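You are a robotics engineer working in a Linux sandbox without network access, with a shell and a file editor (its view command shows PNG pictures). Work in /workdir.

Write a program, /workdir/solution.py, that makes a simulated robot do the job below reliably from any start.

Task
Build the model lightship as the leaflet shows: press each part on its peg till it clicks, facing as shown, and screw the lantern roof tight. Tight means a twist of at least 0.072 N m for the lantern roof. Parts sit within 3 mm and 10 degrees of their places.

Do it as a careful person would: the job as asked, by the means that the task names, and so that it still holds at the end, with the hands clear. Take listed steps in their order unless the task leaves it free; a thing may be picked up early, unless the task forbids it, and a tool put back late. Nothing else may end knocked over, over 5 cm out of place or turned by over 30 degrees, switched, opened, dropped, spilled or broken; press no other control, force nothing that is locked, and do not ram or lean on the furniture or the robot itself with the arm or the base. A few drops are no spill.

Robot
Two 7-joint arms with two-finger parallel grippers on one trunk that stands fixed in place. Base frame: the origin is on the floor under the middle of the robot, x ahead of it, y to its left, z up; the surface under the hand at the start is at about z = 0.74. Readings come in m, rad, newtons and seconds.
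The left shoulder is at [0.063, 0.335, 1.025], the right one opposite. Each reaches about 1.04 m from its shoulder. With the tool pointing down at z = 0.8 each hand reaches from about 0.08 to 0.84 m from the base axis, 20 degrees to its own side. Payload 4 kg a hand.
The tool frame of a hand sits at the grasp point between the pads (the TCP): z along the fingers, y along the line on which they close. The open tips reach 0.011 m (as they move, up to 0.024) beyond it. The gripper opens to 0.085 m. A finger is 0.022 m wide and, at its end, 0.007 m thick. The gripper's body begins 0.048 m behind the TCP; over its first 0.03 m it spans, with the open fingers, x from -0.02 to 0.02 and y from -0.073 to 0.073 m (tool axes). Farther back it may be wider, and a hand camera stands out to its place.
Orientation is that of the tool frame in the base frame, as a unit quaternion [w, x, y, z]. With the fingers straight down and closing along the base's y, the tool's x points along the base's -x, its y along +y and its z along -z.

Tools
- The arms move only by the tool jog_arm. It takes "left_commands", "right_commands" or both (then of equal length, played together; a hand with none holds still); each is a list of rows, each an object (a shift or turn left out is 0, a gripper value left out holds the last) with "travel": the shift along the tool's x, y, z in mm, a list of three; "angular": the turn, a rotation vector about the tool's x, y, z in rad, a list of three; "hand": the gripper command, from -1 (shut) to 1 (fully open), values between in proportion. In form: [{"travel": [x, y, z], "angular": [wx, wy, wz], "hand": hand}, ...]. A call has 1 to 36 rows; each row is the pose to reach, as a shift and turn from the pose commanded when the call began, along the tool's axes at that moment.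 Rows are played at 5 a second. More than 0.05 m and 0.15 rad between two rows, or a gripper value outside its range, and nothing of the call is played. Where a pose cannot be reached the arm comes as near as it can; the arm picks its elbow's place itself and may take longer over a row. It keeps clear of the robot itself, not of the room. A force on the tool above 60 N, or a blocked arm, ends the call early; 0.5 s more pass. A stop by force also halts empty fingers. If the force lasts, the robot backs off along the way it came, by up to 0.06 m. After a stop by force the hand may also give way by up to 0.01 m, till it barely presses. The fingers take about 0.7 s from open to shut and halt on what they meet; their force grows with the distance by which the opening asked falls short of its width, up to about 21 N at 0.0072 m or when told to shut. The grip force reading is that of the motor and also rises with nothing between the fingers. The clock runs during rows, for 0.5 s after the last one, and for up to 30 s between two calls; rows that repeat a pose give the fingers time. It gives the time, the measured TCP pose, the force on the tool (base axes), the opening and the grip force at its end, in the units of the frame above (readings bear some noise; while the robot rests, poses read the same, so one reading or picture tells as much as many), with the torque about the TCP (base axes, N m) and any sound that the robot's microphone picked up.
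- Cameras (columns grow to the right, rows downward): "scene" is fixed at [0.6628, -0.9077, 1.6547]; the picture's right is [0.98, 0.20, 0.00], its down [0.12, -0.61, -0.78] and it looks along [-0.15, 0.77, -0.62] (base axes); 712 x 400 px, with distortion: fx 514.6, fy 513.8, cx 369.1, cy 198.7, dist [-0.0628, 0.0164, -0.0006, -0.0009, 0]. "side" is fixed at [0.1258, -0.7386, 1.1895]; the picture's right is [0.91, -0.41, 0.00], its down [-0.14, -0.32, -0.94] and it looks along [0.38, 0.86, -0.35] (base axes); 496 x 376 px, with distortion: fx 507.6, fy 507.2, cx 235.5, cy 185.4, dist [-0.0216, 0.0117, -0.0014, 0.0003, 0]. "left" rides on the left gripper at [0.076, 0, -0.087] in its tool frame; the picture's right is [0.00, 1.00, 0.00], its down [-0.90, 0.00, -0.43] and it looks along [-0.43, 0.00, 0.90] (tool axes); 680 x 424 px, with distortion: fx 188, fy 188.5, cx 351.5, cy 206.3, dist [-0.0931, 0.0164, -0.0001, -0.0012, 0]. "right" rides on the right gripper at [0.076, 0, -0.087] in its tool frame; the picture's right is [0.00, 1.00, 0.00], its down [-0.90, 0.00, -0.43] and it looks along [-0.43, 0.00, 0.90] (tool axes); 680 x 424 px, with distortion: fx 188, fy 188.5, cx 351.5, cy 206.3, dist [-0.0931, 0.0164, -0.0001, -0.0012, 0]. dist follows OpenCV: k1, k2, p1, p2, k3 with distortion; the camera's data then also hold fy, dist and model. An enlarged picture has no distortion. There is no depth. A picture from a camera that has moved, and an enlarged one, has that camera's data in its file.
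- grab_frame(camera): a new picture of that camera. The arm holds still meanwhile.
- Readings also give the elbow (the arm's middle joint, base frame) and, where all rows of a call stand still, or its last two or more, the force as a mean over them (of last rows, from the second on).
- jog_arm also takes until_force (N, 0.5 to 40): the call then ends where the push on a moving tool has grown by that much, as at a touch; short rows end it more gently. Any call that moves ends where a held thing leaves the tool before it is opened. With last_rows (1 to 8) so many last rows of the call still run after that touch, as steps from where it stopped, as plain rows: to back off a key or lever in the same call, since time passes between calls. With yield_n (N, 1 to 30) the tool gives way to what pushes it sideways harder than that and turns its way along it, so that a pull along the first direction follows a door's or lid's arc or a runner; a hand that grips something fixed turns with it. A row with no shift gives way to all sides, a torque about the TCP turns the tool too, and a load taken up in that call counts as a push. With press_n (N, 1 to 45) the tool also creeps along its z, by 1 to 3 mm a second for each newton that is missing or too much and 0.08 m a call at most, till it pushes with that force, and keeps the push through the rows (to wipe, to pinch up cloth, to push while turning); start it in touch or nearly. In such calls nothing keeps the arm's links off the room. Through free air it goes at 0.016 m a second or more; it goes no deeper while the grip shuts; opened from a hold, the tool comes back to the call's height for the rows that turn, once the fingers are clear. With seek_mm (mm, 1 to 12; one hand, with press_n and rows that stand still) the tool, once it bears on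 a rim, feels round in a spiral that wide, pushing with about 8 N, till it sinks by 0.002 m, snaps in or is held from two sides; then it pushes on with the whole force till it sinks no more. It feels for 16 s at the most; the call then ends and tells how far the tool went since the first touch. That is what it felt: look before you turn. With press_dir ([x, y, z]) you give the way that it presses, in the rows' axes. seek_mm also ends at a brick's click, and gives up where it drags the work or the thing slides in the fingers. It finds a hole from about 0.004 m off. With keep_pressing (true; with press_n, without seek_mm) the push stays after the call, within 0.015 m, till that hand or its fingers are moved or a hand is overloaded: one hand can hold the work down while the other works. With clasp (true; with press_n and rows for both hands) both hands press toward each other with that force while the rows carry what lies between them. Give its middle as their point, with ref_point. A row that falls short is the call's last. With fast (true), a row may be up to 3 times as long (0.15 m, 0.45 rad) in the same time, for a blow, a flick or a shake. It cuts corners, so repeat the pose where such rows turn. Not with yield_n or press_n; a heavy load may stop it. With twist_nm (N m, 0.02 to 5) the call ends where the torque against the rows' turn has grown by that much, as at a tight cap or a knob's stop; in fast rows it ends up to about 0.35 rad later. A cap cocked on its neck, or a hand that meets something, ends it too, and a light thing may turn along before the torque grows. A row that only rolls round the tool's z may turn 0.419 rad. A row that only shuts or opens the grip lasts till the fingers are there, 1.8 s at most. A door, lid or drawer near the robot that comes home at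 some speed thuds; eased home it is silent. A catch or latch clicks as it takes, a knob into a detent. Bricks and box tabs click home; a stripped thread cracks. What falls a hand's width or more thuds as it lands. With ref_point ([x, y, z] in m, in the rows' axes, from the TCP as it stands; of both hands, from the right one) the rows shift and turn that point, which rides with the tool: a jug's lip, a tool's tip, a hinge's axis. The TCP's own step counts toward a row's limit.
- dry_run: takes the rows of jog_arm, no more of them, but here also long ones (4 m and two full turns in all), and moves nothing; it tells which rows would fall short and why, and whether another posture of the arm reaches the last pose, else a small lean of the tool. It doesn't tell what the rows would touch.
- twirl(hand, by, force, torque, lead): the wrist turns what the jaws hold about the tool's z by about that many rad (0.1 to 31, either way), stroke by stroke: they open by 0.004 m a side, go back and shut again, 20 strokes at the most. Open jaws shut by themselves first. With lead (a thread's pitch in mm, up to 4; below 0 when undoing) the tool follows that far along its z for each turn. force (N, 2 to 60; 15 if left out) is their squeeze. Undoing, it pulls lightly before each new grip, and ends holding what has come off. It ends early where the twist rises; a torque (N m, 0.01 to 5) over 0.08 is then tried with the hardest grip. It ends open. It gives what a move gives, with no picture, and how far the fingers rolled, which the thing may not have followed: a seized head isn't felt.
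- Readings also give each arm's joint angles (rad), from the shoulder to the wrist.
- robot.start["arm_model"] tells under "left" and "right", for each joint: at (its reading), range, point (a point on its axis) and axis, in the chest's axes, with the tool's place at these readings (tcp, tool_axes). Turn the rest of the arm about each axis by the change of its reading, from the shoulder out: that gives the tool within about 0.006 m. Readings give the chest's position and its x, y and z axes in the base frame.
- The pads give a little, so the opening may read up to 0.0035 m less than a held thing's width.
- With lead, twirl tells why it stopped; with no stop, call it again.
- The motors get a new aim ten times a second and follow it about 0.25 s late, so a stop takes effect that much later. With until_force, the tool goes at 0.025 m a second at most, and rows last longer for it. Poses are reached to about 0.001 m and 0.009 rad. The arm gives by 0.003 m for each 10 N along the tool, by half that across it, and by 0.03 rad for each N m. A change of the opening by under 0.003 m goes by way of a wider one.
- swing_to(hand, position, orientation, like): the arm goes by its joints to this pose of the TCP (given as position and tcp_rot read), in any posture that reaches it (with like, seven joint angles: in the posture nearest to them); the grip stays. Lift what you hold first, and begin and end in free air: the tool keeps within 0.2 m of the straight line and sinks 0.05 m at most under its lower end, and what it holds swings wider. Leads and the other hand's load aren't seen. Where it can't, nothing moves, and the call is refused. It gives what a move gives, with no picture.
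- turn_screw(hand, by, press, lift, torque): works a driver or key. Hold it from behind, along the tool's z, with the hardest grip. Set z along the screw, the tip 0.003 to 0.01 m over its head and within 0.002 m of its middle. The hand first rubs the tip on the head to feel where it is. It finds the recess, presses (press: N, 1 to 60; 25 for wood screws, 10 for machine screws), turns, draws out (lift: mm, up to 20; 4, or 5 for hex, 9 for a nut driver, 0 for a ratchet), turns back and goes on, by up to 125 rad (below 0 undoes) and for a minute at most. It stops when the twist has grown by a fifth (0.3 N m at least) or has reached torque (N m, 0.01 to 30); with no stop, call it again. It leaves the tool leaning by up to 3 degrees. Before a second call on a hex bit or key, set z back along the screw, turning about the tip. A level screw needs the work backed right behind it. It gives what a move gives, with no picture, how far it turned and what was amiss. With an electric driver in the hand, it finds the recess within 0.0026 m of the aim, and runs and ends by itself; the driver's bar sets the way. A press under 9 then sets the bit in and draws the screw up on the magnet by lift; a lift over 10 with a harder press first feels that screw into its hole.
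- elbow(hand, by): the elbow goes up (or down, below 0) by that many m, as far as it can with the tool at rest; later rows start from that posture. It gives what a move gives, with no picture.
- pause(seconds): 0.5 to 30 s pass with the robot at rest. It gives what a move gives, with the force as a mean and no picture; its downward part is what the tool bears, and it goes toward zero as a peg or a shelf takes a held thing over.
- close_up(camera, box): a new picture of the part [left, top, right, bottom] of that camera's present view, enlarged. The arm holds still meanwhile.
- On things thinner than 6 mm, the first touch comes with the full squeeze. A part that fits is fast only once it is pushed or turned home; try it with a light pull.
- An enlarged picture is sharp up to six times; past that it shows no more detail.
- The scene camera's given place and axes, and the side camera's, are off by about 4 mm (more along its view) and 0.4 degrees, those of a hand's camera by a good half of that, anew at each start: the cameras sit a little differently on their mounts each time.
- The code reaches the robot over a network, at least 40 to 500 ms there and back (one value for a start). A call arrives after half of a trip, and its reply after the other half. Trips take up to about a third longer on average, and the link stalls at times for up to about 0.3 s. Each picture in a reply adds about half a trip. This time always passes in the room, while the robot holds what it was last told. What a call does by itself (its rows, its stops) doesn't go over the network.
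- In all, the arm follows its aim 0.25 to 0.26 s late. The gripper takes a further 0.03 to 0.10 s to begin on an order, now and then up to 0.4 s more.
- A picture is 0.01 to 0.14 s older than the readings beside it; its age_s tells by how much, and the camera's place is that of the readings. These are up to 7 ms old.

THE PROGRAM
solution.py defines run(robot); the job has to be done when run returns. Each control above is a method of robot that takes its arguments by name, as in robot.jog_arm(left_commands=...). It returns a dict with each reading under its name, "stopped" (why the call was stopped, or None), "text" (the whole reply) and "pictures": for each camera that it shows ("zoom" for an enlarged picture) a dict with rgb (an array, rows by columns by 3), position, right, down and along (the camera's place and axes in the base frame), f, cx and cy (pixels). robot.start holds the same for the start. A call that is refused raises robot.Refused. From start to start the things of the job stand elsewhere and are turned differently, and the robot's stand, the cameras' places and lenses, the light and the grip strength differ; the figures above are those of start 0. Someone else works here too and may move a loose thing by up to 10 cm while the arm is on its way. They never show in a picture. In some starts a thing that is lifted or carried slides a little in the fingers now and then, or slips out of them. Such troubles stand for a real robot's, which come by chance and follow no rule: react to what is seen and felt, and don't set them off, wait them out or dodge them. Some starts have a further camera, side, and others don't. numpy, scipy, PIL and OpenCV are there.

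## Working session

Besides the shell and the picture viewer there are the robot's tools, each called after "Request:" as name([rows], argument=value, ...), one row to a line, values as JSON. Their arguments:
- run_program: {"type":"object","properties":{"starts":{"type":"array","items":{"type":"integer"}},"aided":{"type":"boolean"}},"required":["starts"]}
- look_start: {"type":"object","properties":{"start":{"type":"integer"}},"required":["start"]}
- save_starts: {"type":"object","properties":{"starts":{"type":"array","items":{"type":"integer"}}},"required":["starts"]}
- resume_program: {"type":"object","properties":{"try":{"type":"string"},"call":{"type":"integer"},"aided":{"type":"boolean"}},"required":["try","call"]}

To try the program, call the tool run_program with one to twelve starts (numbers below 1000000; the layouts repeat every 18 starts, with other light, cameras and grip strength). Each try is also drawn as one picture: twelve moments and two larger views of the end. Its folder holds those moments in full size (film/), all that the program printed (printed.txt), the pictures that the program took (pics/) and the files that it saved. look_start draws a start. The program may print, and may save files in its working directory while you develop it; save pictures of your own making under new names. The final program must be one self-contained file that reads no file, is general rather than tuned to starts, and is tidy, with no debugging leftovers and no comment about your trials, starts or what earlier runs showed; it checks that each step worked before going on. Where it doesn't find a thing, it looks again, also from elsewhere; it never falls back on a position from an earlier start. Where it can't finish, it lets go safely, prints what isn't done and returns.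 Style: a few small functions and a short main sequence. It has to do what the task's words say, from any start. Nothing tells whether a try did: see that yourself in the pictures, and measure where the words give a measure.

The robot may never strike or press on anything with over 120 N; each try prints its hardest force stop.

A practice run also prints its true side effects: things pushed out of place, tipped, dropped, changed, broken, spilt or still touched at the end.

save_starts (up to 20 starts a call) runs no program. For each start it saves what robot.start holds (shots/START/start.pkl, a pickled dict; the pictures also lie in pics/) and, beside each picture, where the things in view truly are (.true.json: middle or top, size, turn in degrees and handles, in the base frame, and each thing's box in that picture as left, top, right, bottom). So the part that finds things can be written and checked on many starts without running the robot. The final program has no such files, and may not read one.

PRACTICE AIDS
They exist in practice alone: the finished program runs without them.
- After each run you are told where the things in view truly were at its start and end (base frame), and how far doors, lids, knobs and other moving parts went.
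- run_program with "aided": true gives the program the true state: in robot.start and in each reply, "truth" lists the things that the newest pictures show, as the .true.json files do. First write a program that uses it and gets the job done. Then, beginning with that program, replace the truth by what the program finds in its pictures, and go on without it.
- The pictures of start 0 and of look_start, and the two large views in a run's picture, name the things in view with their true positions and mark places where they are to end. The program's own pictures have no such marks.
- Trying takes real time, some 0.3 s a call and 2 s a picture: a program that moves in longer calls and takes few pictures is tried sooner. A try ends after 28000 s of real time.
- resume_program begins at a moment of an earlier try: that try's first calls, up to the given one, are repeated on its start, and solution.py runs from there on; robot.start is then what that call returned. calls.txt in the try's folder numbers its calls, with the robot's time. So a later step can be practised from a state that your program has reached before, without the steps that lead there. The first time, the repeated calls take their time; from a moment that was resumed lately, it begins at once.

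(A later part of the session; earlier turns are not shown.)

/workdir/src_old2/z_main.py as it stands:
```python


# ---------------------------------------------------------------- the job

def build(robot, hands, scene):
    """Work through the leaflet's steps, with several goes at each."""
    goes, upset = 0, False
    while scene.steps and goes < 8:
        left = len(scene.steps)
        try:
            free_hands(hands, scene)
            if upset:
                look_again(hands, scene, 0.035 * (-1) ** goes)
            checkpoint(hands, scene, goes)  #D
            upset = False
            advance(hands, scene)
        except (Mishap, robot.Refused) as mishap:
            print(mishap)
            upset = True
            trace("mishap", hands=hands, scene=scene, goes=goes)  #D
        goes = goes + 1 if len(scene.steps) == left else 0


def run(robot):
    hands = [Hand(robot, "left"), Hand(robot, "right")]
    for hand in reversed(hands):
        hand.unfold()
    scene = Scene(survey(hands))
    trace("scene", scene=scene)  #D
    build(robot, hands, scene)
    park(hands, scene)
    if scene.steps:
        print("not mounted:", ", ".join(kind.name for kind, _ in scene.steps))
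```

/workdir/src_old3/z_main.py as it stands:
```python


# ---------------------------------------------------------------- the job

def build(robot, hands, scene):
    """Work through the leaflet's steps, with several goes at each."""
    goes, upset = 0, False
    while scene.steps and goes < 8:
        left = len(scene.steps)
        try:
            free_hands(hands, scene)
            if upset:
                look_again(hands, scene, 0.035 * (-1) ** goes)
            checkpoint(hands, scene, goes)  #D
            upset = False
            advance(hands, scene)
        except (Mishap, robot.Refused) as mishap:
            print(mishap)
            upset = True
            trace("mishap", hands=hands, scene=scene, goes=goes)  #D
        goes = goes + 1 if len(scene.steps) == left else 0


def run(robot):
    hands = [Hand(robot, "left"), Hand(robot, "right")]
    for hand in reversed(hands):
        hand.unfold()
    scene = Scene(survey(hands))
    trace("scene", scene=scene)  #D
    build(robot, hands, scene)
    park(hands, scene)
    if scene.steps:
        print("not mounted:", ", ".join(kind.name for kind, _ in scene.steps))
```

```bash
cd /workdir && cat src/h_work.py src/z_main.py
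```

```text
# ---------------------------------------------------------------- handling parts

# Where to try a part on its peg, in mm toward the camera and across: the camera judges the first less well.
TRIALS = [(0, 0), (0, 0), (0.7, 0), (-0.7, 0), (0, 0.6), (0, -0.6), (1.4, 0), (-1.4, 0), (0, 1.2), (0, -1.2)]


def pick_up(hand, part, grasp):
    tool = part.pose @ grasp.tool
    hand.grasp = grasp
    if hand.move(raised(tool, 0.03), tool, **GENTLY):
        raise Mishap(f"the fingers met something beside the {part.kind.name}")
    hand.settle(tool, within=MM)
    hand.grip(0)
    trace("grip", hand=hand, tool=tool)  #D
    if not grasp.widths[0] < hand.opening < grasp.widths[1]:
        raise Mishap(f"the fingers missed the {part.kind.name}")
    view = hand.look(part.box(5 * MM))
    hand.hold(part, part.pose)
    sight_load(hand, view)
    hand.move(raised(hand.tool, 0.02), step=10 * MM)


def let_go(hand):
    """Open the fingers and draw them off upward."""
    grasp, hand.part, hand.grasp = hand.grasp, None, None
    hand.grip(grasp.opening)
    hand.move(raised(hand.tool, 0.05), step=15 * MM)


def set_down(hand, scene, goals):
    """Put the held part down on the table, in the handiest of those poses."""
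    part, kind = hand.part, scene.steps[0][0]
    for _ in range(2):
        goal = best_stance(hand.grasp, goals, scene.obstacles(part))[1]
        travel(hand, scene, raised(goal, 0.05) @ inverse(hand.held))
        if not has_swung(hand, hand.look(part.box(25 * MM))):
            break
    for _ in range(3):
        hand.move(raised(goal, -8 * MM) @ inverse(hand.held), step=2 * MM, until_force=3)
        trace("down", hand=hand, goal=goal)  #D
        if part.pose[2, 3] < goal[2, 3] + 4 * MM:
            break
    let_go(hand)
    part.pose = upright([*apply(part.pose, part.shape.centre)[:2], TABLE], yaw_of(goal))
    if lean_of(goal) > 0.1:
        part.kind, part.shape = kind, kind.shape


def free_hands(hands, scene):
    """Put down whatever the hands still hold, and draw them off."""
    for hand in hands:
        if hand.part and hand.opening > 2 * MM:
            spot = scene.free_spot(np.array([0.38, 0.12 * hand.sign, TABLE]), hand.part)
            set_down(hand, scene, [upright(spot, yaw) for yaw in YAWS])
        elif hand.grasp:
            scene.parts = [part for part in scene.parts if part is not hand.part]
            let_go(hand)


def viewpoint(hand, scene, goal):
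    """A pose over the seat from which both the held part and its peg can be seen."""
    peg, points = scene.peg(), scene.obstacles(hand.part)
    top = apply(goal, peg.corners[peg.corners[:, 2] > peg.high[2] - 0.1 * MM])
    back = -upright((0, 0, 0), yaw_of(goal @ inverse(hand.held)))[:3, 0]
    poses = [raised(pose(back * behind * MM) @ goal, peg.high[2] + rise * MM)
             for rise, behind in ((20, 0), (32, 0), (32, 15), (45, 30))]
    for T in poses:
        tool = T @ inverse(hand.held)
        if not hand.part.shape.hides(apply(inverse(T), top), (inverse(T) @ tool @ CAMERA)[:3, 3], 3 * MM).any():
            if T is poses[0] or clearance(hand, tool, points) > 8 * MM:
                return tool
    return poses[0] @ inverse(hand.held)


def aim(hand, scene):
    """Bring the held part over its peg and look at the two; returns the part's goal, or None if it needs a new grip."""
    part = hand.part
    for _ in range(3):
        cost, stance = best_stance(hand.grasp, alike(part.kind, scene.seat()), scene.obstacles(part))
        if cost == np.inf:
            return None
        spin = inverse(scene.seat()) @ stance
        travel(hand, scene, viewpoint(hand, scene, stance))
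        view = hand.look(np.vstack([part.box(4 * MM), Thing(scene.peg(), scene.seat()).box(12 * MM)]))
        if has_swung(hand, view) or not sight_load(hand, view):
            print(f"the {part.kind.name} has slid in the fingers")
            return None
        if sight_ship(hand, scene, view, [hand.fingers(), (part.shape, part.pose)]) > 0.3:
            return scene.seat() @ spin
        hand.move(raised(hand.tool, max(scene.skyline(part) + 0.03 - part.pose[2, 3], 0)))
        scene.find_ship([hand.look(scene.ship.box(0.05))], scene.ship.pose, 0.12, 0.8)
    raise Mishap("the ship is not where it was")


def feel_down(hand, goal, top, enough):
    """Lower the held part from one height over its goal to another, trying round about if it catches; returns where it went."""
    ahead = upright((0, 0, 0), yaw_of(hand.tool))[:3, :2]
    for trial in TRIALS:
        spot = pose(ahead @ trial * MM) @ goal
        above = raised(spot, top) @ inverse(hand.held)
        hand.move(pose([*above[:2, 3], max(above[2, 3], hand.tool[2, 3])], above[:3, :3]), above, **GENTLY)
        hand.settle(above, hand.held[:3, 3])
        trace("above", hand=hand, goal=goal, trial=trial)  #D
        hand.move(raised(above, enough - 2.5 * MM - top), step=0.8 * MM, until_force=6)
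        trace("push", hand=hand, goal=goal, force=6)  #D
        if hand.part.pose[2, 3] < goal[2, 3] + enough or "snap" in hand.heard:
            return spot
        hand.move(raised(hand.tool, 2 * MM))
    raise Mishap(f"the {hand.part.kind.name} does not go down its peg")


def press_home(hand):
    """Push the held part on till it clicks, with a fresh grip for each new push."""
    for force in (10, 14, 18, 22):
        hand.move(raised(hand.tool, -12 * MM), step=MM, until_force=force)
        trace("push", hand=hand, goal=None, force=force)  #D
        if hand.heard.endswith("snap"):
            return
        hand.grip(hand.opening + 5 * MM)
        hand.grip(0)
    if "snap" not in hand.heard:
        raise Mishap(f"the {hand.part.kind.name} does not click")


def screw_tight(hand):
    """Set the roof on its thread, take it from as straight above as the arm can, and turn it till it is tight."""
    hand.move(raised(hand.tool, -6 * MM), step=MM, until_force=6)
    rim, hand.part = apply(hand.part.pose, [0, 0, 4.5 * MM]), None
    hand.grip(hand.grasp.opening)
    tools = (pose(rim, pointing(hand.bearing(hand.tool)[0], tilt)) @ pose([0, 0, -0.014]) for tilt in np.arange(0, 0.1, 0.01))
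    hand.move(min(tools, key=lambda tool: max(hand.strain(tool), 0.98)), step=5 * MM)
    trace("plumb", hand=hand)  #D
    for _ in range(4):
        hand.note(hand.robot.twirl(hand=hand.side, by=8 * np.pi, force=15, torque=0.11, lead=0.7))
        trace("twirl", hand=hand)  #D
        if "torque" in (hand.reply["stopped"] or ""):
            return
    print("not done: the lantern roof does not get tight")


def mount(hand, scene):
    """Fit the held part to the ship; returns whether it sits there."""
    part, goal, length = hand.part, aim(hand, scene), scene.peg().high[2]
    if goal is None:
        return False
    hand.heard = ""
    goal = feel_down(hand, goal, length + 1.5 * MM, length - 2.4 * MM)
    if part.kind is ROOF:
        screw_tight(hand)
    elif part.kind in SLIDING:
        feel_down(hand, goal, 8 * MM, 1.3 * MM)
    elif part.kind is DECKHOUSE or part.kind not in CROWNS:
        press_home(hand)
    let_go(hand)
    if sight_seated(hand, scene, part) < 0.12 and "snap" not in hand.heard:
        raise Mishap(f"the {part.kind.name} is not on its seat")
    scene.slack = left_slack(scene.steps[0], hand.heard)
    scene.build(part)
    return True


def left_slack(step, heard):
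    """What still needs pressing after those sounds: a pop is the deckhouse springing loose under one of its parts."""
    if heard.endswith("pop"):
        return STEPS[1]
    return step if step[0] in CROWNS and "snap" not in heard else None


def press_slack(hands, scene):
    """Press with the finger tips on a part that sits on its peg; returns whether all has clicked."""
    kind, spot = scene.slack
    (opening, middle, height), place = CROWNS[kind], scene.ship.pose @ pose(np.multiply(spot, MM))
    crown = replace(kind, grips=((90, opening, middle), (0, opening, middle)), heights=(height + 9,))
    move = plan_move(grasps(crown, hands, spares=[0]), Thing(kind.shape, place, kind), place, alike(kind, place), scene.obstacles())
    if not move.part:
        raise Mishap(f"the {kind.name} is out of reach")
    hand, tool = move.grasp.hand, move.goal @ move.grasp.tool
    park([other for other in hands if other is not hand], scene)
    travel(hand, scene, raised(tool, 0.03), move.grasp.opening)
    hand.heard = ""
    hand.move(tool, **GENTLY)
    for force in (8, 14, 20):
        if not hand.heard:
            hand.move(raised(tool, -20 * MM), step=1.2 * MM, until_force=force)
            trace("tap", hand=hand, tool=tool, force=force)  #D
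    hand.move(raised(hand.tool, 0.04), step=15 * MM)
    if not hand.heard:
        raise Mishap(f"the {kind.name} does not click")
    scene.slack = left_slack(scene.slack, hand.heard)
    return not scene.slack


def fetch_next(hands, scene):
    """Make one move with the next part; returns whether that has mounted it."""
    kind = scene.steps[0][0]
    move = min([Move()] + [plan(hands, scene, part) for part in scene.loose(kind)], key=attrgetter("cost"))
    trace("plan", move=move, scene=scene)  #D
    if not move.part:
        raise Mishap(f"no {kind.name} is in sight and in reach")
    part, hand = move.part, move.grasp.hand
    park([other for other in hands if other is not hand], scene)
    part.pose = move.start
    travel(hand, scene, over(part, move.grasp), move.grasp.opening)
    if not sight_part(hand, scene, part):
        return False
    scene.flops.append(move)  # until it has ended well
    pick_up(hand, part, move.grasp)
    mounted = mount(hand, scene) if move.final else set_down(hand, scene, [move.goal])
    scene.flops.pop()
    return bool(mounted)


# ---------------------------------------------------------------- the job

MOST_MISHAPS = 7


def persist(robot, hands, scene, task, goes):
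    """Give a task several goes, with a fresh look after each mishap; returns whether it got done."""
    for _ in range(goes):
        try:
            free_hands(hands, scene)
            if not scene.known:
                look_around(hands, scene)
            checkpoint(hands, scene)  #D
            if task(hands, scene):
                return True
        except (Mishap, robot.Refused) as mishap:
            print(mishap)
            scene.known, scene.mishaps = False, scene.mishaps + 1
            trace("mishap", hands=hands, scene=scene)  #D
            if scene.mishaps > MOST_MISHAPS:
                break
    return False


def build(robot, hands, scene):
    """Work through the leaflet's steps, and say what is left undone."""
    while scene.steps and persist(robot, hands, scene, fetch_next, 20):
        if scene.slack and not persist(robot, hands, scene, press_slack, 4):
            print(f"not done: the {scene.slack[0].name} has not clicked")
    if scene.steps:
        print("not mounted:", ", ".join(kind.name for kind, _ in scene.steps))


def stand_clear(robot, hands, scene):
    """Put down what the hands hold and take them away from the work."""
    for _ in range(3):
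        with suppress(Mishap, robot.Refused):
            free_hands(hands, scene)
            return park(hands, scene)


def run(robot):
    hands, scene = [Hand(robot, "left"), Hand(robot, "right")], Scene()
    for hand in reversed(hands):
        hand.unfold()
    build(robot, hands, scene)
    stand_clear(robot, hands, scene)
```

```bash
cd /workdir && cat src/a_geom.py src/b_models.py
```

```text
from contextlib import suppress
from dataclasses import dataclass, replace
from functools import lru_cache, partial
from itertools import product
from operator import attrgetter, itemgetter

import cv2
import numpy as np
from scipy.spatial import ConvexHull, cKDTree
from scipy.spatial.transform import Rotation

MM = 0.001
TABLE = 0.74


# ---------------------------------------------------------------- poses

def pose(position=(0, 0, 0), turn=(0, 0, 0)):
    """A 4x4 pose from a position and a rotation vector or matrix."""
    T = np.eye(4)
    T[:3, :3] = turn if np.ndim(turn) == 2 else Rotation.from_rotvec(turn).as_matrix()
    T[:3, 3] = position
    return T


def upright(position, yaw=0.0):
    return pose(position, (0, 0, yaw))


def apply(T, points):
    return np.asarray(points) @ T[:3, :3].T + T[:3, 3]


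def inverse(T):
    return pose(-T[:3, :3].T @ T[:3, 3], T[:3, :3].T)


def rotvec(T):
    return Rotation.from_matrix(T[:3, :3]).as_rotvec()


def yaw_of(T):
    return np.arctan2(T[1, 0], T[0, 0])


def lean_of(T):
    return np.arccos(np.clip(T[2, 2], -1, 1))


def wrap(angle, period=2 * np.pi):
    return (angle + period / 2) % period - period / 2


def nudged(T, step):
    """T shifted by step[:3] and turned about its own origin by step[3:] (base axes)."""
    return pose(T[:3, 3] + step[:3], pose(turn=step[3:])[:3, :3] @ T[:3, :3])


# ---------------------------------------------------------------- shapes (sizes in mm)

def lathe(colour, *profile, at=(0, 0, 0), axis="z", sides=32):
    """A convex solid of revolution from (radius, height) pairs."""
    a = np.arange(sides) * 2 * np.pi / sides
    points = np.vstack([np.c_[r * np.cos(a), r * np.sin(a), np.full(sides, h)] for r, h in profile])
    return colour, np.roll(points, {"z": 0, "x": 1, "y": 2}[axis], axis=1) + at


def circle(radius, z):
    """A mere line: the rim of a hole, a band or a rail."""
    return lathe("line", (radius, z), (radius, z + 0.01))


def block(colour, length, width, low, high, at=(0, 0), corner=0.0, bevel=0.0):
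    """A box with rounded upright corners and a bevelled top."""
    a = np.concatenate([np.linspace(0, np.pi / 2, 5) + k * np.pi / 2 for k in range(4)])
    signs = np.repeat([[1, 1], [-1, 1], [-1, -1], [1, -1]], 5, axis=0)
    rings = [np.c_[signs * (np.array([length, width]) / 2 - corner - inset) + corner * np.c_[np.cos(a), np.sin(a)] + at,
                   np.full(20, z)] for inset, z in ((0, low), (0, high - bevel), (bevel, high))]
    return colour, np.vstack(rings)


def slab(colour, *layers):
    """A convex solid through (half outline, height) layers, mirrored about its long axis."""
    return colour, np.array([(x, side * y, z) for outline, z in layers for x, y in outline for side in (1, -1)], float)


def shifted(solids, offset):
    return [(colour, points + offset) for colour, points in solids]


def thinned(rows, most):
    return rows if len(rows) <= most else rows[np.linspace(0, len(rows) - 1, most).astype(int)]


class Shape:
    """Coloured convex solids, with points on their edges and faces to compare with pictures."""

    def __init__(self, *solids):
        hulls = [ConvexHull(points * MM) for _, points in solids]
        painted = [(colour, self.skin_points(hull)) for hull, (colour, _) in zip(hulls, solids) if colour != "line"]
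        self.solids = solids
        self.colours = sorted({colour for colour, _ in solids})
        self.edges = np.vstack([self.edge_points(hull) for hull in hulls])
        self.skin = np.vstack([np.c_[skin, np.full(len(skin), self.colours.index(colour))]
                               [(colour != "glass") | (np.abs(skin[:, 5]) < 0.5)] for colour, skin in painted])
        self.opaque = [(np.unique(hull.equations.round(7), axis=0), hull.min_bound, hull.max_bound)
                       for hull, (colour, _) in zip(hulls, solids) if colour not in ("glass", "line")]
        corners = np.vstack([hull.points for hull in hulls])
        self.corners = corners[ConvexHull(corners).vertices]
        self.low, self.high = corners.min(0), corners.max(0)
        self.middle, self.radius = (self.low + self.high) / 2, np.linalg.norm(self.high - self.low) / 2
        self.spread = np.linalg.norm(corners[:, :2], axis=1).max()
        self.centre = np.average([self.centroid(hull) for hull in hulls], 0, [hull.volume for hull in hulls])
        self.grain = max(2 * MM, min(self.spread / 9, np.min(self.high - self.low) / 5))

    @staticmethod
    def centroid(hull):
        inside = hull.points.mean(0)
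        faces = hull.points[hull.simplices] - inside
        return inside + np.average(faces.sum(1) / 4, 0, np.abs(np.linalg.det(faces)))

    @staticmethod
    def edge_points(hull):
        """Rows of point, direction, the normals of the two faces that meet there, and a lot number."""
        face, corner = np.nonzero(hull.neighbors > np.arange(len(hull.neighbors))[:, None])
        normals = np.c_[hull.equations[face, :3], hull.equations[hull.neighbors[face, corner], :3]]
        a, b = (hull.points[hull.simplices[face, (corner + k) % 3]] for k in (1, 2))
        length = np.linalg.norm(b - a, axis=1)
        counts = np.ceil(length / MM).astype(int) * (np.sum(normals[:, :3] * normals[:, 3:], axis=1) < 0.9999)
        i = np.repeat(np.arange(len(counts)), counts)
        share = (np.arange(len(i)) - (counts.cumsum() - counts)[i] + 0.5) / counts[i]
        lots = np.arange(len(i)) * 0.618 % 1 * MM * counts[i] / length[i]
        return np.c_[a[i] + (b - a)[i] * share[:, None], (b - a)[i] / length[i, None], normals[i], lots]

    @staticmethod
    def skin_points(hull):
        """Rows of point and normal, spread evenly over the faces."""
        corners = hull.points[hull.simplices]
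        areas = np.linalg.norm(np.cross(corners[:, 1] - corners[:, 0], corners[:, 2] - corners[:, 0]), axis=1).cumsum()
        count = int(np.clip(areas[-1] / 2 / (2 * MM) ** 2, 8, 6000))
        faces = np.searchsorted(areas, (np.arange(count) + 0.5) / count * areas[-1])
        shares = np.random.default_rng(0).dirichlet([1, 1, 1], count)
        return np.c_[np.einsum("nk,nkj->nj", shares, corners[faces]), hull.equations[faces, :3]]

    def hides(self, points, eye, grow=-0.2 * MM):
        """Which points lie in or behind this shape as seen from the eye (all in its own frame)."""
        hidden = np.zeros(len(points), bool)
        sight = eye - points + 1e-9
        for planes, low, high in self.opaque:
            ends = (low - MM - points) / sight, (high + MM - points) / sight
            near = np.flatnonzero(~hidden & (np.maximum(np.minimum(*ends).max(1), 0) < np.maximum(*ends).min(1)))
            rate = sight[near] @ planes[:, :3].T + 1e-12
            way = (grow - points[near] @ planes[:, :3].T - planes[:, 3]) / rate
            hidden[near] = np.where(rate < 0, way, 0).max(1).clip(0) < np.where(rate > 0, way, 1).min(1).clip(None, 1)
        return hidden

    def gap(self, points):
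        """How near the points (in its own frame) come to this shape; below zero inside it."""
        gaps = [(points @ planes[:, :3].T + planes[:, 3]).max(1).min(initial=1.0) for planes, _, _ in self.opaque]
        return min(gaps, default=1.0)

    def outline(self, eye):
        """Points and directions on the outline and the sharp edges that face the eye."""
        e = self.edges
        sight = eye - e[:, :3]
        front = [np.einsum("ij,ij->i", sight, e[:, k:k + 3]) > 0 for k in (6, 9)]
        sharp = np.einsum("ij,ij->i", e[:, 6:9], e[:, 9:12]) < 0.6
        e = e[(front[0] != front[1]) | (front[0] & sharp)]
        sight = eye - e[:, :3]
        return e[np.linalg.norm(np.cross(sight, e[:, 3:6]), axis=1) > e[:, 12] * np.linalg.norm(sight, axis=1), :6]

    def faces(self, eye):
        """Skin points that face the eye, about evenly spread in its picture."""
        sight = eye - self.skin[:, :3]
        facing = np.einsum("ij,ij->i", sight, self.skin[:, 3:6]) / np.linalg.norm(sight, axis=1)
        return self.skin[facing > 0.1 + 0.8 * (np.arange(len(facing)) * 0.618 % 1)]


# ---------------------------------------------------------------- the kit and the gripper (sizes in mm)

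def round_peg(radius, low, high, x, y=0):
    return lathe("grey", (radius, low), (radius, high - 1), (radius - 0.7, high), at=(x, y, 0), sides=16)


def flat_peg(length, width, low, high, x, y=0):
    return block("grey", length, width, low, high, at=(x, y), bevel=0.7)


def cowl(colour, *profile):
    return lathe(colour, *profile, axis="x", at=(0, 0, 25.55))


SHEER = np.c_[[-188.7, -183.7, -170.6, -150, -110, -50, 20, 70, 110, 145, 172, 189],
              [6.05, 17, 29.1, 37.1, 41.5, 42.9, 43, 39.9, 32.8, 23.2, 11.5, 2]]
DECK = np.c_[[-186.7, -182, -169.5, -149.5, -109.9, -50, 19.9, 69.8, 109.6, 144.3, 171.1, 187],
             [5.6, 15.8, 27.4, 35.1, 39.5, 40.9, 41, 37.9, 30.8, 21.3, 9.7, 0.9]]
HULL = Shape(
    block("black", 420.3, 134.4, 0, 10.5, corner=24.6, bevel=1.5), block("sea", 412.7, 126.3, 10, 13.8, corner=22),
    slab("red", (SHEER * [0.94, 0.84], 11), (SHEER, 49.9)), slab("wood", (DECK, 48), (DECK, 50)),
    round_peg(2.93, 50, 61.7, -168.7), round_peg(2.93, 50, 61.7, 111.2), round_peg(5.5, 50, 60.8, 24.5),
    round_peg(2.8, 13.8, 21.2, 170.7, -44.6), flat_peg(30, 9.8, 50, 57.8, -56), flat_peg(4.6, 9.3, 50, 56.7, 146.8),
    *[flat_peg(13.4, 4, 50, 55.3, -128.6, side * 19.9) for side in (1, -1)],
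    *[flat_peg(4.4, 4.4, 50, 57.2, 71.8, side * 20.2) for side in (1, -1)])
DECKS = (13.8, 50, 72)
LEAFLET = Shape(slab("white", ([(0, 210), (196, 210)], 0), ([(0, 210)], 3), ([(150, 210), (154, 210)], 265)))
RACK = Shape(block("wood", 90, 26, 0, 6))
BOAT = np.array([(end * x, y) for end in (1, -1) for x, y in ((22.4, 1.3), (19.1, 4.2), (12.3, 6.6), (4.5, 7.8))])


@dataclass(frozen=True, eq=False)
class Kind:
    """A kind of part: its shape, the turn after which it looks alike (0 if round), and how to hold it.

    A grip is the direction in which the fingers close, the width there and its middle along the part's x.
    The finger tips go as low as the first of the heights that is free. A fallen part is a kind of its own,
    whose top leans over toward its x; turned back by the lean, it drops onto its foot or at least its side.
    A propped one lies with one end on something.
    """
    name: str
    shape: Shape
    period: float
    grips: tuple
    heights: tuple
    lean: float = 0.0
    propped: bool = False


WINDLASS = Kind("windlass", Shape(
    block("black", 16, 24, 0, 10.4, corner=3),
    lathe("black", (5, -2.6), (6, -1.6), (6, 1.6), (5, 2.6), axis="y", at=(0, 0, 14.1)),
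    lathe("black", (3.1, -11), (3.1, 11), axis="y", at=(0, 0, 14.1)),
    *[lathe("black", (1.2, end * 5.6), (5, end * 12), axis="y", at=(0, 0, 14.1)) for end in (1, -1)]),
    np.pi, ((0, 16, 0), (90, 24, 0)), (3,))
DECKHOUSE = Kind("deckhouse", Shape(
    block("white", 84, 40, 0, 21, corner=3), block("sage", 83.6, 39.6, 20, 22, corner=3),
    flat_peg(4.4, 4.4, 21, 28.3, -30), round_peg(3.75, 21, 29.7, -4), flat_peg(8, 10.5, 21, 29.3, 26)),
    2 * np.pi, ((90, 40, 0),), (4,))
VENTILATOR = Kind("ventilator", Shape(
    lathe("white", (6.5, 0), (6.5, 21.7)), cowl("white", (3, -6.45), (5.45, -3), (6.2, 1.4), (5.2, 6.1)),
    cowl("white", (4.4, -4.3), (8, 7.1))),
    2 * np.pi, ((0, 13.6, 0.3), (90, 13, -8)), (11,))
LIFEBOAT = Kind("lifeboat", Shape(
    slab("orange", (BOAT * [0.76, 0.8], 0), (BOAT, 12.5), (BOAT * [0.82, 0.3], 15)), block("brown", 14, 4.2, -0.05, 1)),
    np.pi, ((90, 15.6, 0),), (3,))
HORN = Kind("fog horn", Shape(
    lathe("blue", (6.5, 0), (6.5, 21.2)), cowl("blue", (3, 6.5), (5.5, 3), (6, -6.1), (5, -11)),
    cowl("blue", (3.1, -0.2), (8.9, -12))),
    2 * np.pi, ((0, 18.5, -2.75), (90, 13, 6.5)), (11,))
FUNNEL = Kind("funnel", Shape(
    lathe("yellow", (9.5, 0), (9.5, 33.5)), lathe("black", (9.5, 33.5), (9.5, 41.2)),
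    lathe("tan", (9.5, 41.2), (9.5, 41.8)), lathe("black", (7.7, 41), (7.7, 42.2))),
    0, ((0, 19, 0),), (16, 24))
WHEELHOUSE = Kind("wheelhouse", Shape(
    block("brown", 23, 31, 0, 21, corner=2), block("white", 26, 34, 20, 22, corner=1)),
    np.pi, ((90, 34, 0), (0, 26, 0)), (4,))
TOWER = Kind("light tower", Shape(
    lathe("red", (15.3, 0), (10.3, 69)), lathe("white", (13.35, 28), (11.97, 47)),
    lathe("grey", (4.85, 68), (4.85, 76)), lathe("grey", (1.95, 75), (1.95, 107))),
    0, ((0, 24.5, 0),), (40, 52))
GALLERY = Kind("railed gallery", Shape(
    lathe("black", (23, 0), (23, 3.8)), lathe("black", (10, 3), (10, 6.5)), circle(5.6, 6.5), circle(23, 11.2)),
    0, ((0, 46, 0),), (2,))
LENS = Kind("beacon lens", Shape(
    lathe("yellow", (6, 0), (7.9, 4), (7.9, 15), (6, 19)), lathe("black", (2.3, 18), (2.3, 19.1))),
    0, ((0, 15.6, 0),), (9,))
SLEEVE = Kind("lantern sleeve", Shape(
    lathe("glass", (12.7, 0), (12.7, 26)), circle(12.7, 0), circle(12.7, 24)),
    0, ((0, 25, 0),), (14,))
ROOF = Kind("lantern roof", Shape(
    lathe("red", (14.8, 0), (14.8, 9.1), (4, 19.2)), lathe("red", (4, 18), (2.9, 24))),
    0, ((0, 29.6, 0),), (2,))
BUOY = Kind("buoy", Shape(
    lathe("green", (9, 0), (9, 10.7), (3, 27.6)), lathe("green", (2.9, 26), (2.9, 31.7))),
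    0, ((0, 18, 0),), (3,))
MAST = Kind("mast", Shape(
    lathe("tan", (7, 0), (7, 17.6)), lathe("tan", (3.2, 17), (1.85, 107.7)), lathe("white", (6, 77.6), (6, 83.7))),
    0, ((0, 12, 0),), (66,))

# The leaflet's steps: a part and where its foot ends in the hull's frame. All parts face the bow.
STEPS = [
    (WINDLASS, (146.8, 0, 50)), (DECKHOUSE, (-56, 0, 50)),
    (VENTILATOR, (71.8, 20.2, 50)), (VENTILATOR, (71.8, -20.2, 50)),
    (LIFEBOAT, (-128.6, 19.9, 50)), (LIFEBOAT, (-128.6, -19.9, 50)),
    (HORN, (-86, 0, 72)), (FUNNEL, (-60, 0, 72)), (WHEELHOUSE, (-30, 0, 72)), (TOWER, (24.5, 0, 50)),
    (GALLERY, (24.5, 0, 120)), (LENS, (24.5, 0, 126.8)), (SLEEVE, (24.5, 0, 124)), (ROOF, (24.5, 0, 150)),
    (BUOY, (170.7, -44.6, 13.8)), (MAST, (-168.7, 0, 50)), (MAST, (111.2, 0, 50))]
SLIDING = (GALLERY, LENS, SLEEVE)
# The deckhouse and its parts are pressed from above: the fingers' opening, and the x and height of the spot.
CROWNS = {HORN: (0, 3, 31), FUNNEL: (0, 0, 42), WHEELHOUSE: (0, 0, 22), DECKHOUSE: (28, -4, 22)}
PLAINEST_FIRST = (DECKHOUSE, MAST, GALLERY, WHEELHOUSE, LIFEBOAT, ROOF, TOWER, LENS, FUNNEL, BUOY, HORN, VENTILATOR,
                  WINDLASS, SLEEVE)


def alike(kind, T):
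    """The poses in which the part stands just as it does at T."""
    return [T @ pose(turn=(0, 0, yaw)) for yaw in np.arange(0, 6.28, kind.period or np.pi / 12)]


def steadiness(shape, way=(1, 0, 0)):
    """How far the shape can be tipped, that way or back, before it falls over."""
    feet = (shape.corners[shape.corners[:, 2] < 0.3 * MM] - shape.centre) @ way
    return np.arctan2(min(feet.max(), -feet.min()), shape.centre[2])


def laid(kind, turn, lean, propped=False):
    """The kind of a part that is turned so and laid on the table."""
    lowest = ((kind.shape.corners - kind.shape.centre) @ turn[2]).min()
    rest = pose(([0, 0, -lowest] - turn @ kind.shape.centre) / MM, turn)
    shape = Shape(*[(colour, apply(rest, points)) for colour, points in kind.shape.solids])
    x, y = shape.skin[:, :2].T / MM
    grips = [(90, np.ptp(y[np.abs(x - at) < 7]), at) for at in sorted(np.arange(x.min(), x.max(), 2.5), key=abs)]
    heights = (1.5, *np.arange(4, shape.high[2] / MM - 8, 6))
    period = kind.period if turn[2, 2] < -0.99 else np.pi if kind in (LENS, SLEEVE) else 2 * np.pi
    return Kind(kind.name, shape, period, tuple(grip for grip in grips if grip[1] > 10), heights, lean, propped)


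def flat_ways(kind):
    """A kind for each side, other than its foot, on which the part can lie still."""
    planes = ConvexHull(kind.shape.corners - kind.shape.centre).equations
    known = [(0, 0, 1), (0, 0, -1 if kind in (LENS, SLEEVE) else 1)]
    for plane in planes[np.argsort(-planes[:, 3])]:
        up = -plane[:3]
        if (planes @ [*(plane[3] * up), 1]).max() < 1e-6 and np.max(known @ up) < 0.975:
            known += [apply(T, up) for T in alike(kind, np.eye(4))]
            across = np.cross(up, [0, 0, 1]) + [1e-4, 0, 0]
            across /= np.linalg.norm(across)
            turn = np.array([np.cross(across, up), across, up])
            lean = lean_of(turn) - max(steadiness(kind.shape, np.cross(across, [0, 0, 1])) - 0.4, 0)
            way = laid(kind, turn, lean if lean < 1.75 else 1.83 if kind in (GALLERY, DECKHOUSE) else 1.2)
            if steadiness(way.shape) > 0.15:
                yield way


@lru_cache(maxsize=None)
def fallen(kind):
    """The ways in which the part can lie: flat or, if it is long, with either end propped up."""
    ways = list(flat_ways(kind))
    for way, sign in [(kind, 1), *product(ways, (1, -1))]:
        length = way.shape.high[0] - way.shape.low[0]
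        if length > 40 * MM:
            tilt = sign * np.arcsin(18 * MM / length)
            ways.append(laid(way, pose(turn=(0, tilt, 0))[:3, :3], way.lean + tilt, propped=True))
    return ways


def tip_of(opening):
    """How far the finger tips reach beyond the TCP at this opening."""
    return np.sqrt(0.0571 ** 2 - (opening / 2 - 0.0049) ** 2) - 0.032


@lru_cache(maxsize=None)
def fingers(opening_mm):
    """The fingers with their links, in the tool's frame."""
    w, tip = opening_mm / 2, tip_of(opening_mm * MM) / MM
    pad = (w, tip), (w + 8, tip), (w + 8, tip - 38), (w, tip - 38)
    knuckle = (w + 5, tip - 17), (w + 14, tip - 24), (w + 32, tip - 47), (w + 32, tip - 57), (w + 2, tip - 50)
    links = (w + 2, tip - 42), (w + 14, tip - 40), (w + 32, tip - 50), (70, -90), (25, -90), (7, -77)
    return Shape(*[("black", np.array([(x, side * y, z) for x in (half, -half) for y, z in outline]))
                   for half, outline in ((11, pad), (13.5, knuckle), (19.5, links)) for side in (1, -1)])


PAD = [(side * (6 + 4.9 * np.cos(a)), 6 + 4.9 * np.sin(a)) for side in (1, -1) for a in np.linspace(0, np.pi / 2, 7)]
OPEN_PADS = Shape(*[("black", np.array([(x, side * y, z) for x, z in PAD + [(10.9, -26.4), (-10.9, -26.4)] for y in ys]))
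                    for side in (1, -1) for ys in ((42.6, 44.1), (42.6, 49.25))])
WRIST = Shape(block("black", 62, 76, -150, -63, corner=15), lathe("white", (47, -360), (47, -125), sides=12),
              block("black", 38, 34, -125, -80, at=(82, 0)), block("black", 125, 40, -135, -108, at=(2, 0)),
              block("black", 30, 40, -135, -82, at=(-47, 0)), block("white", 60, 96, -170, -128, at=(56, 0)))
```

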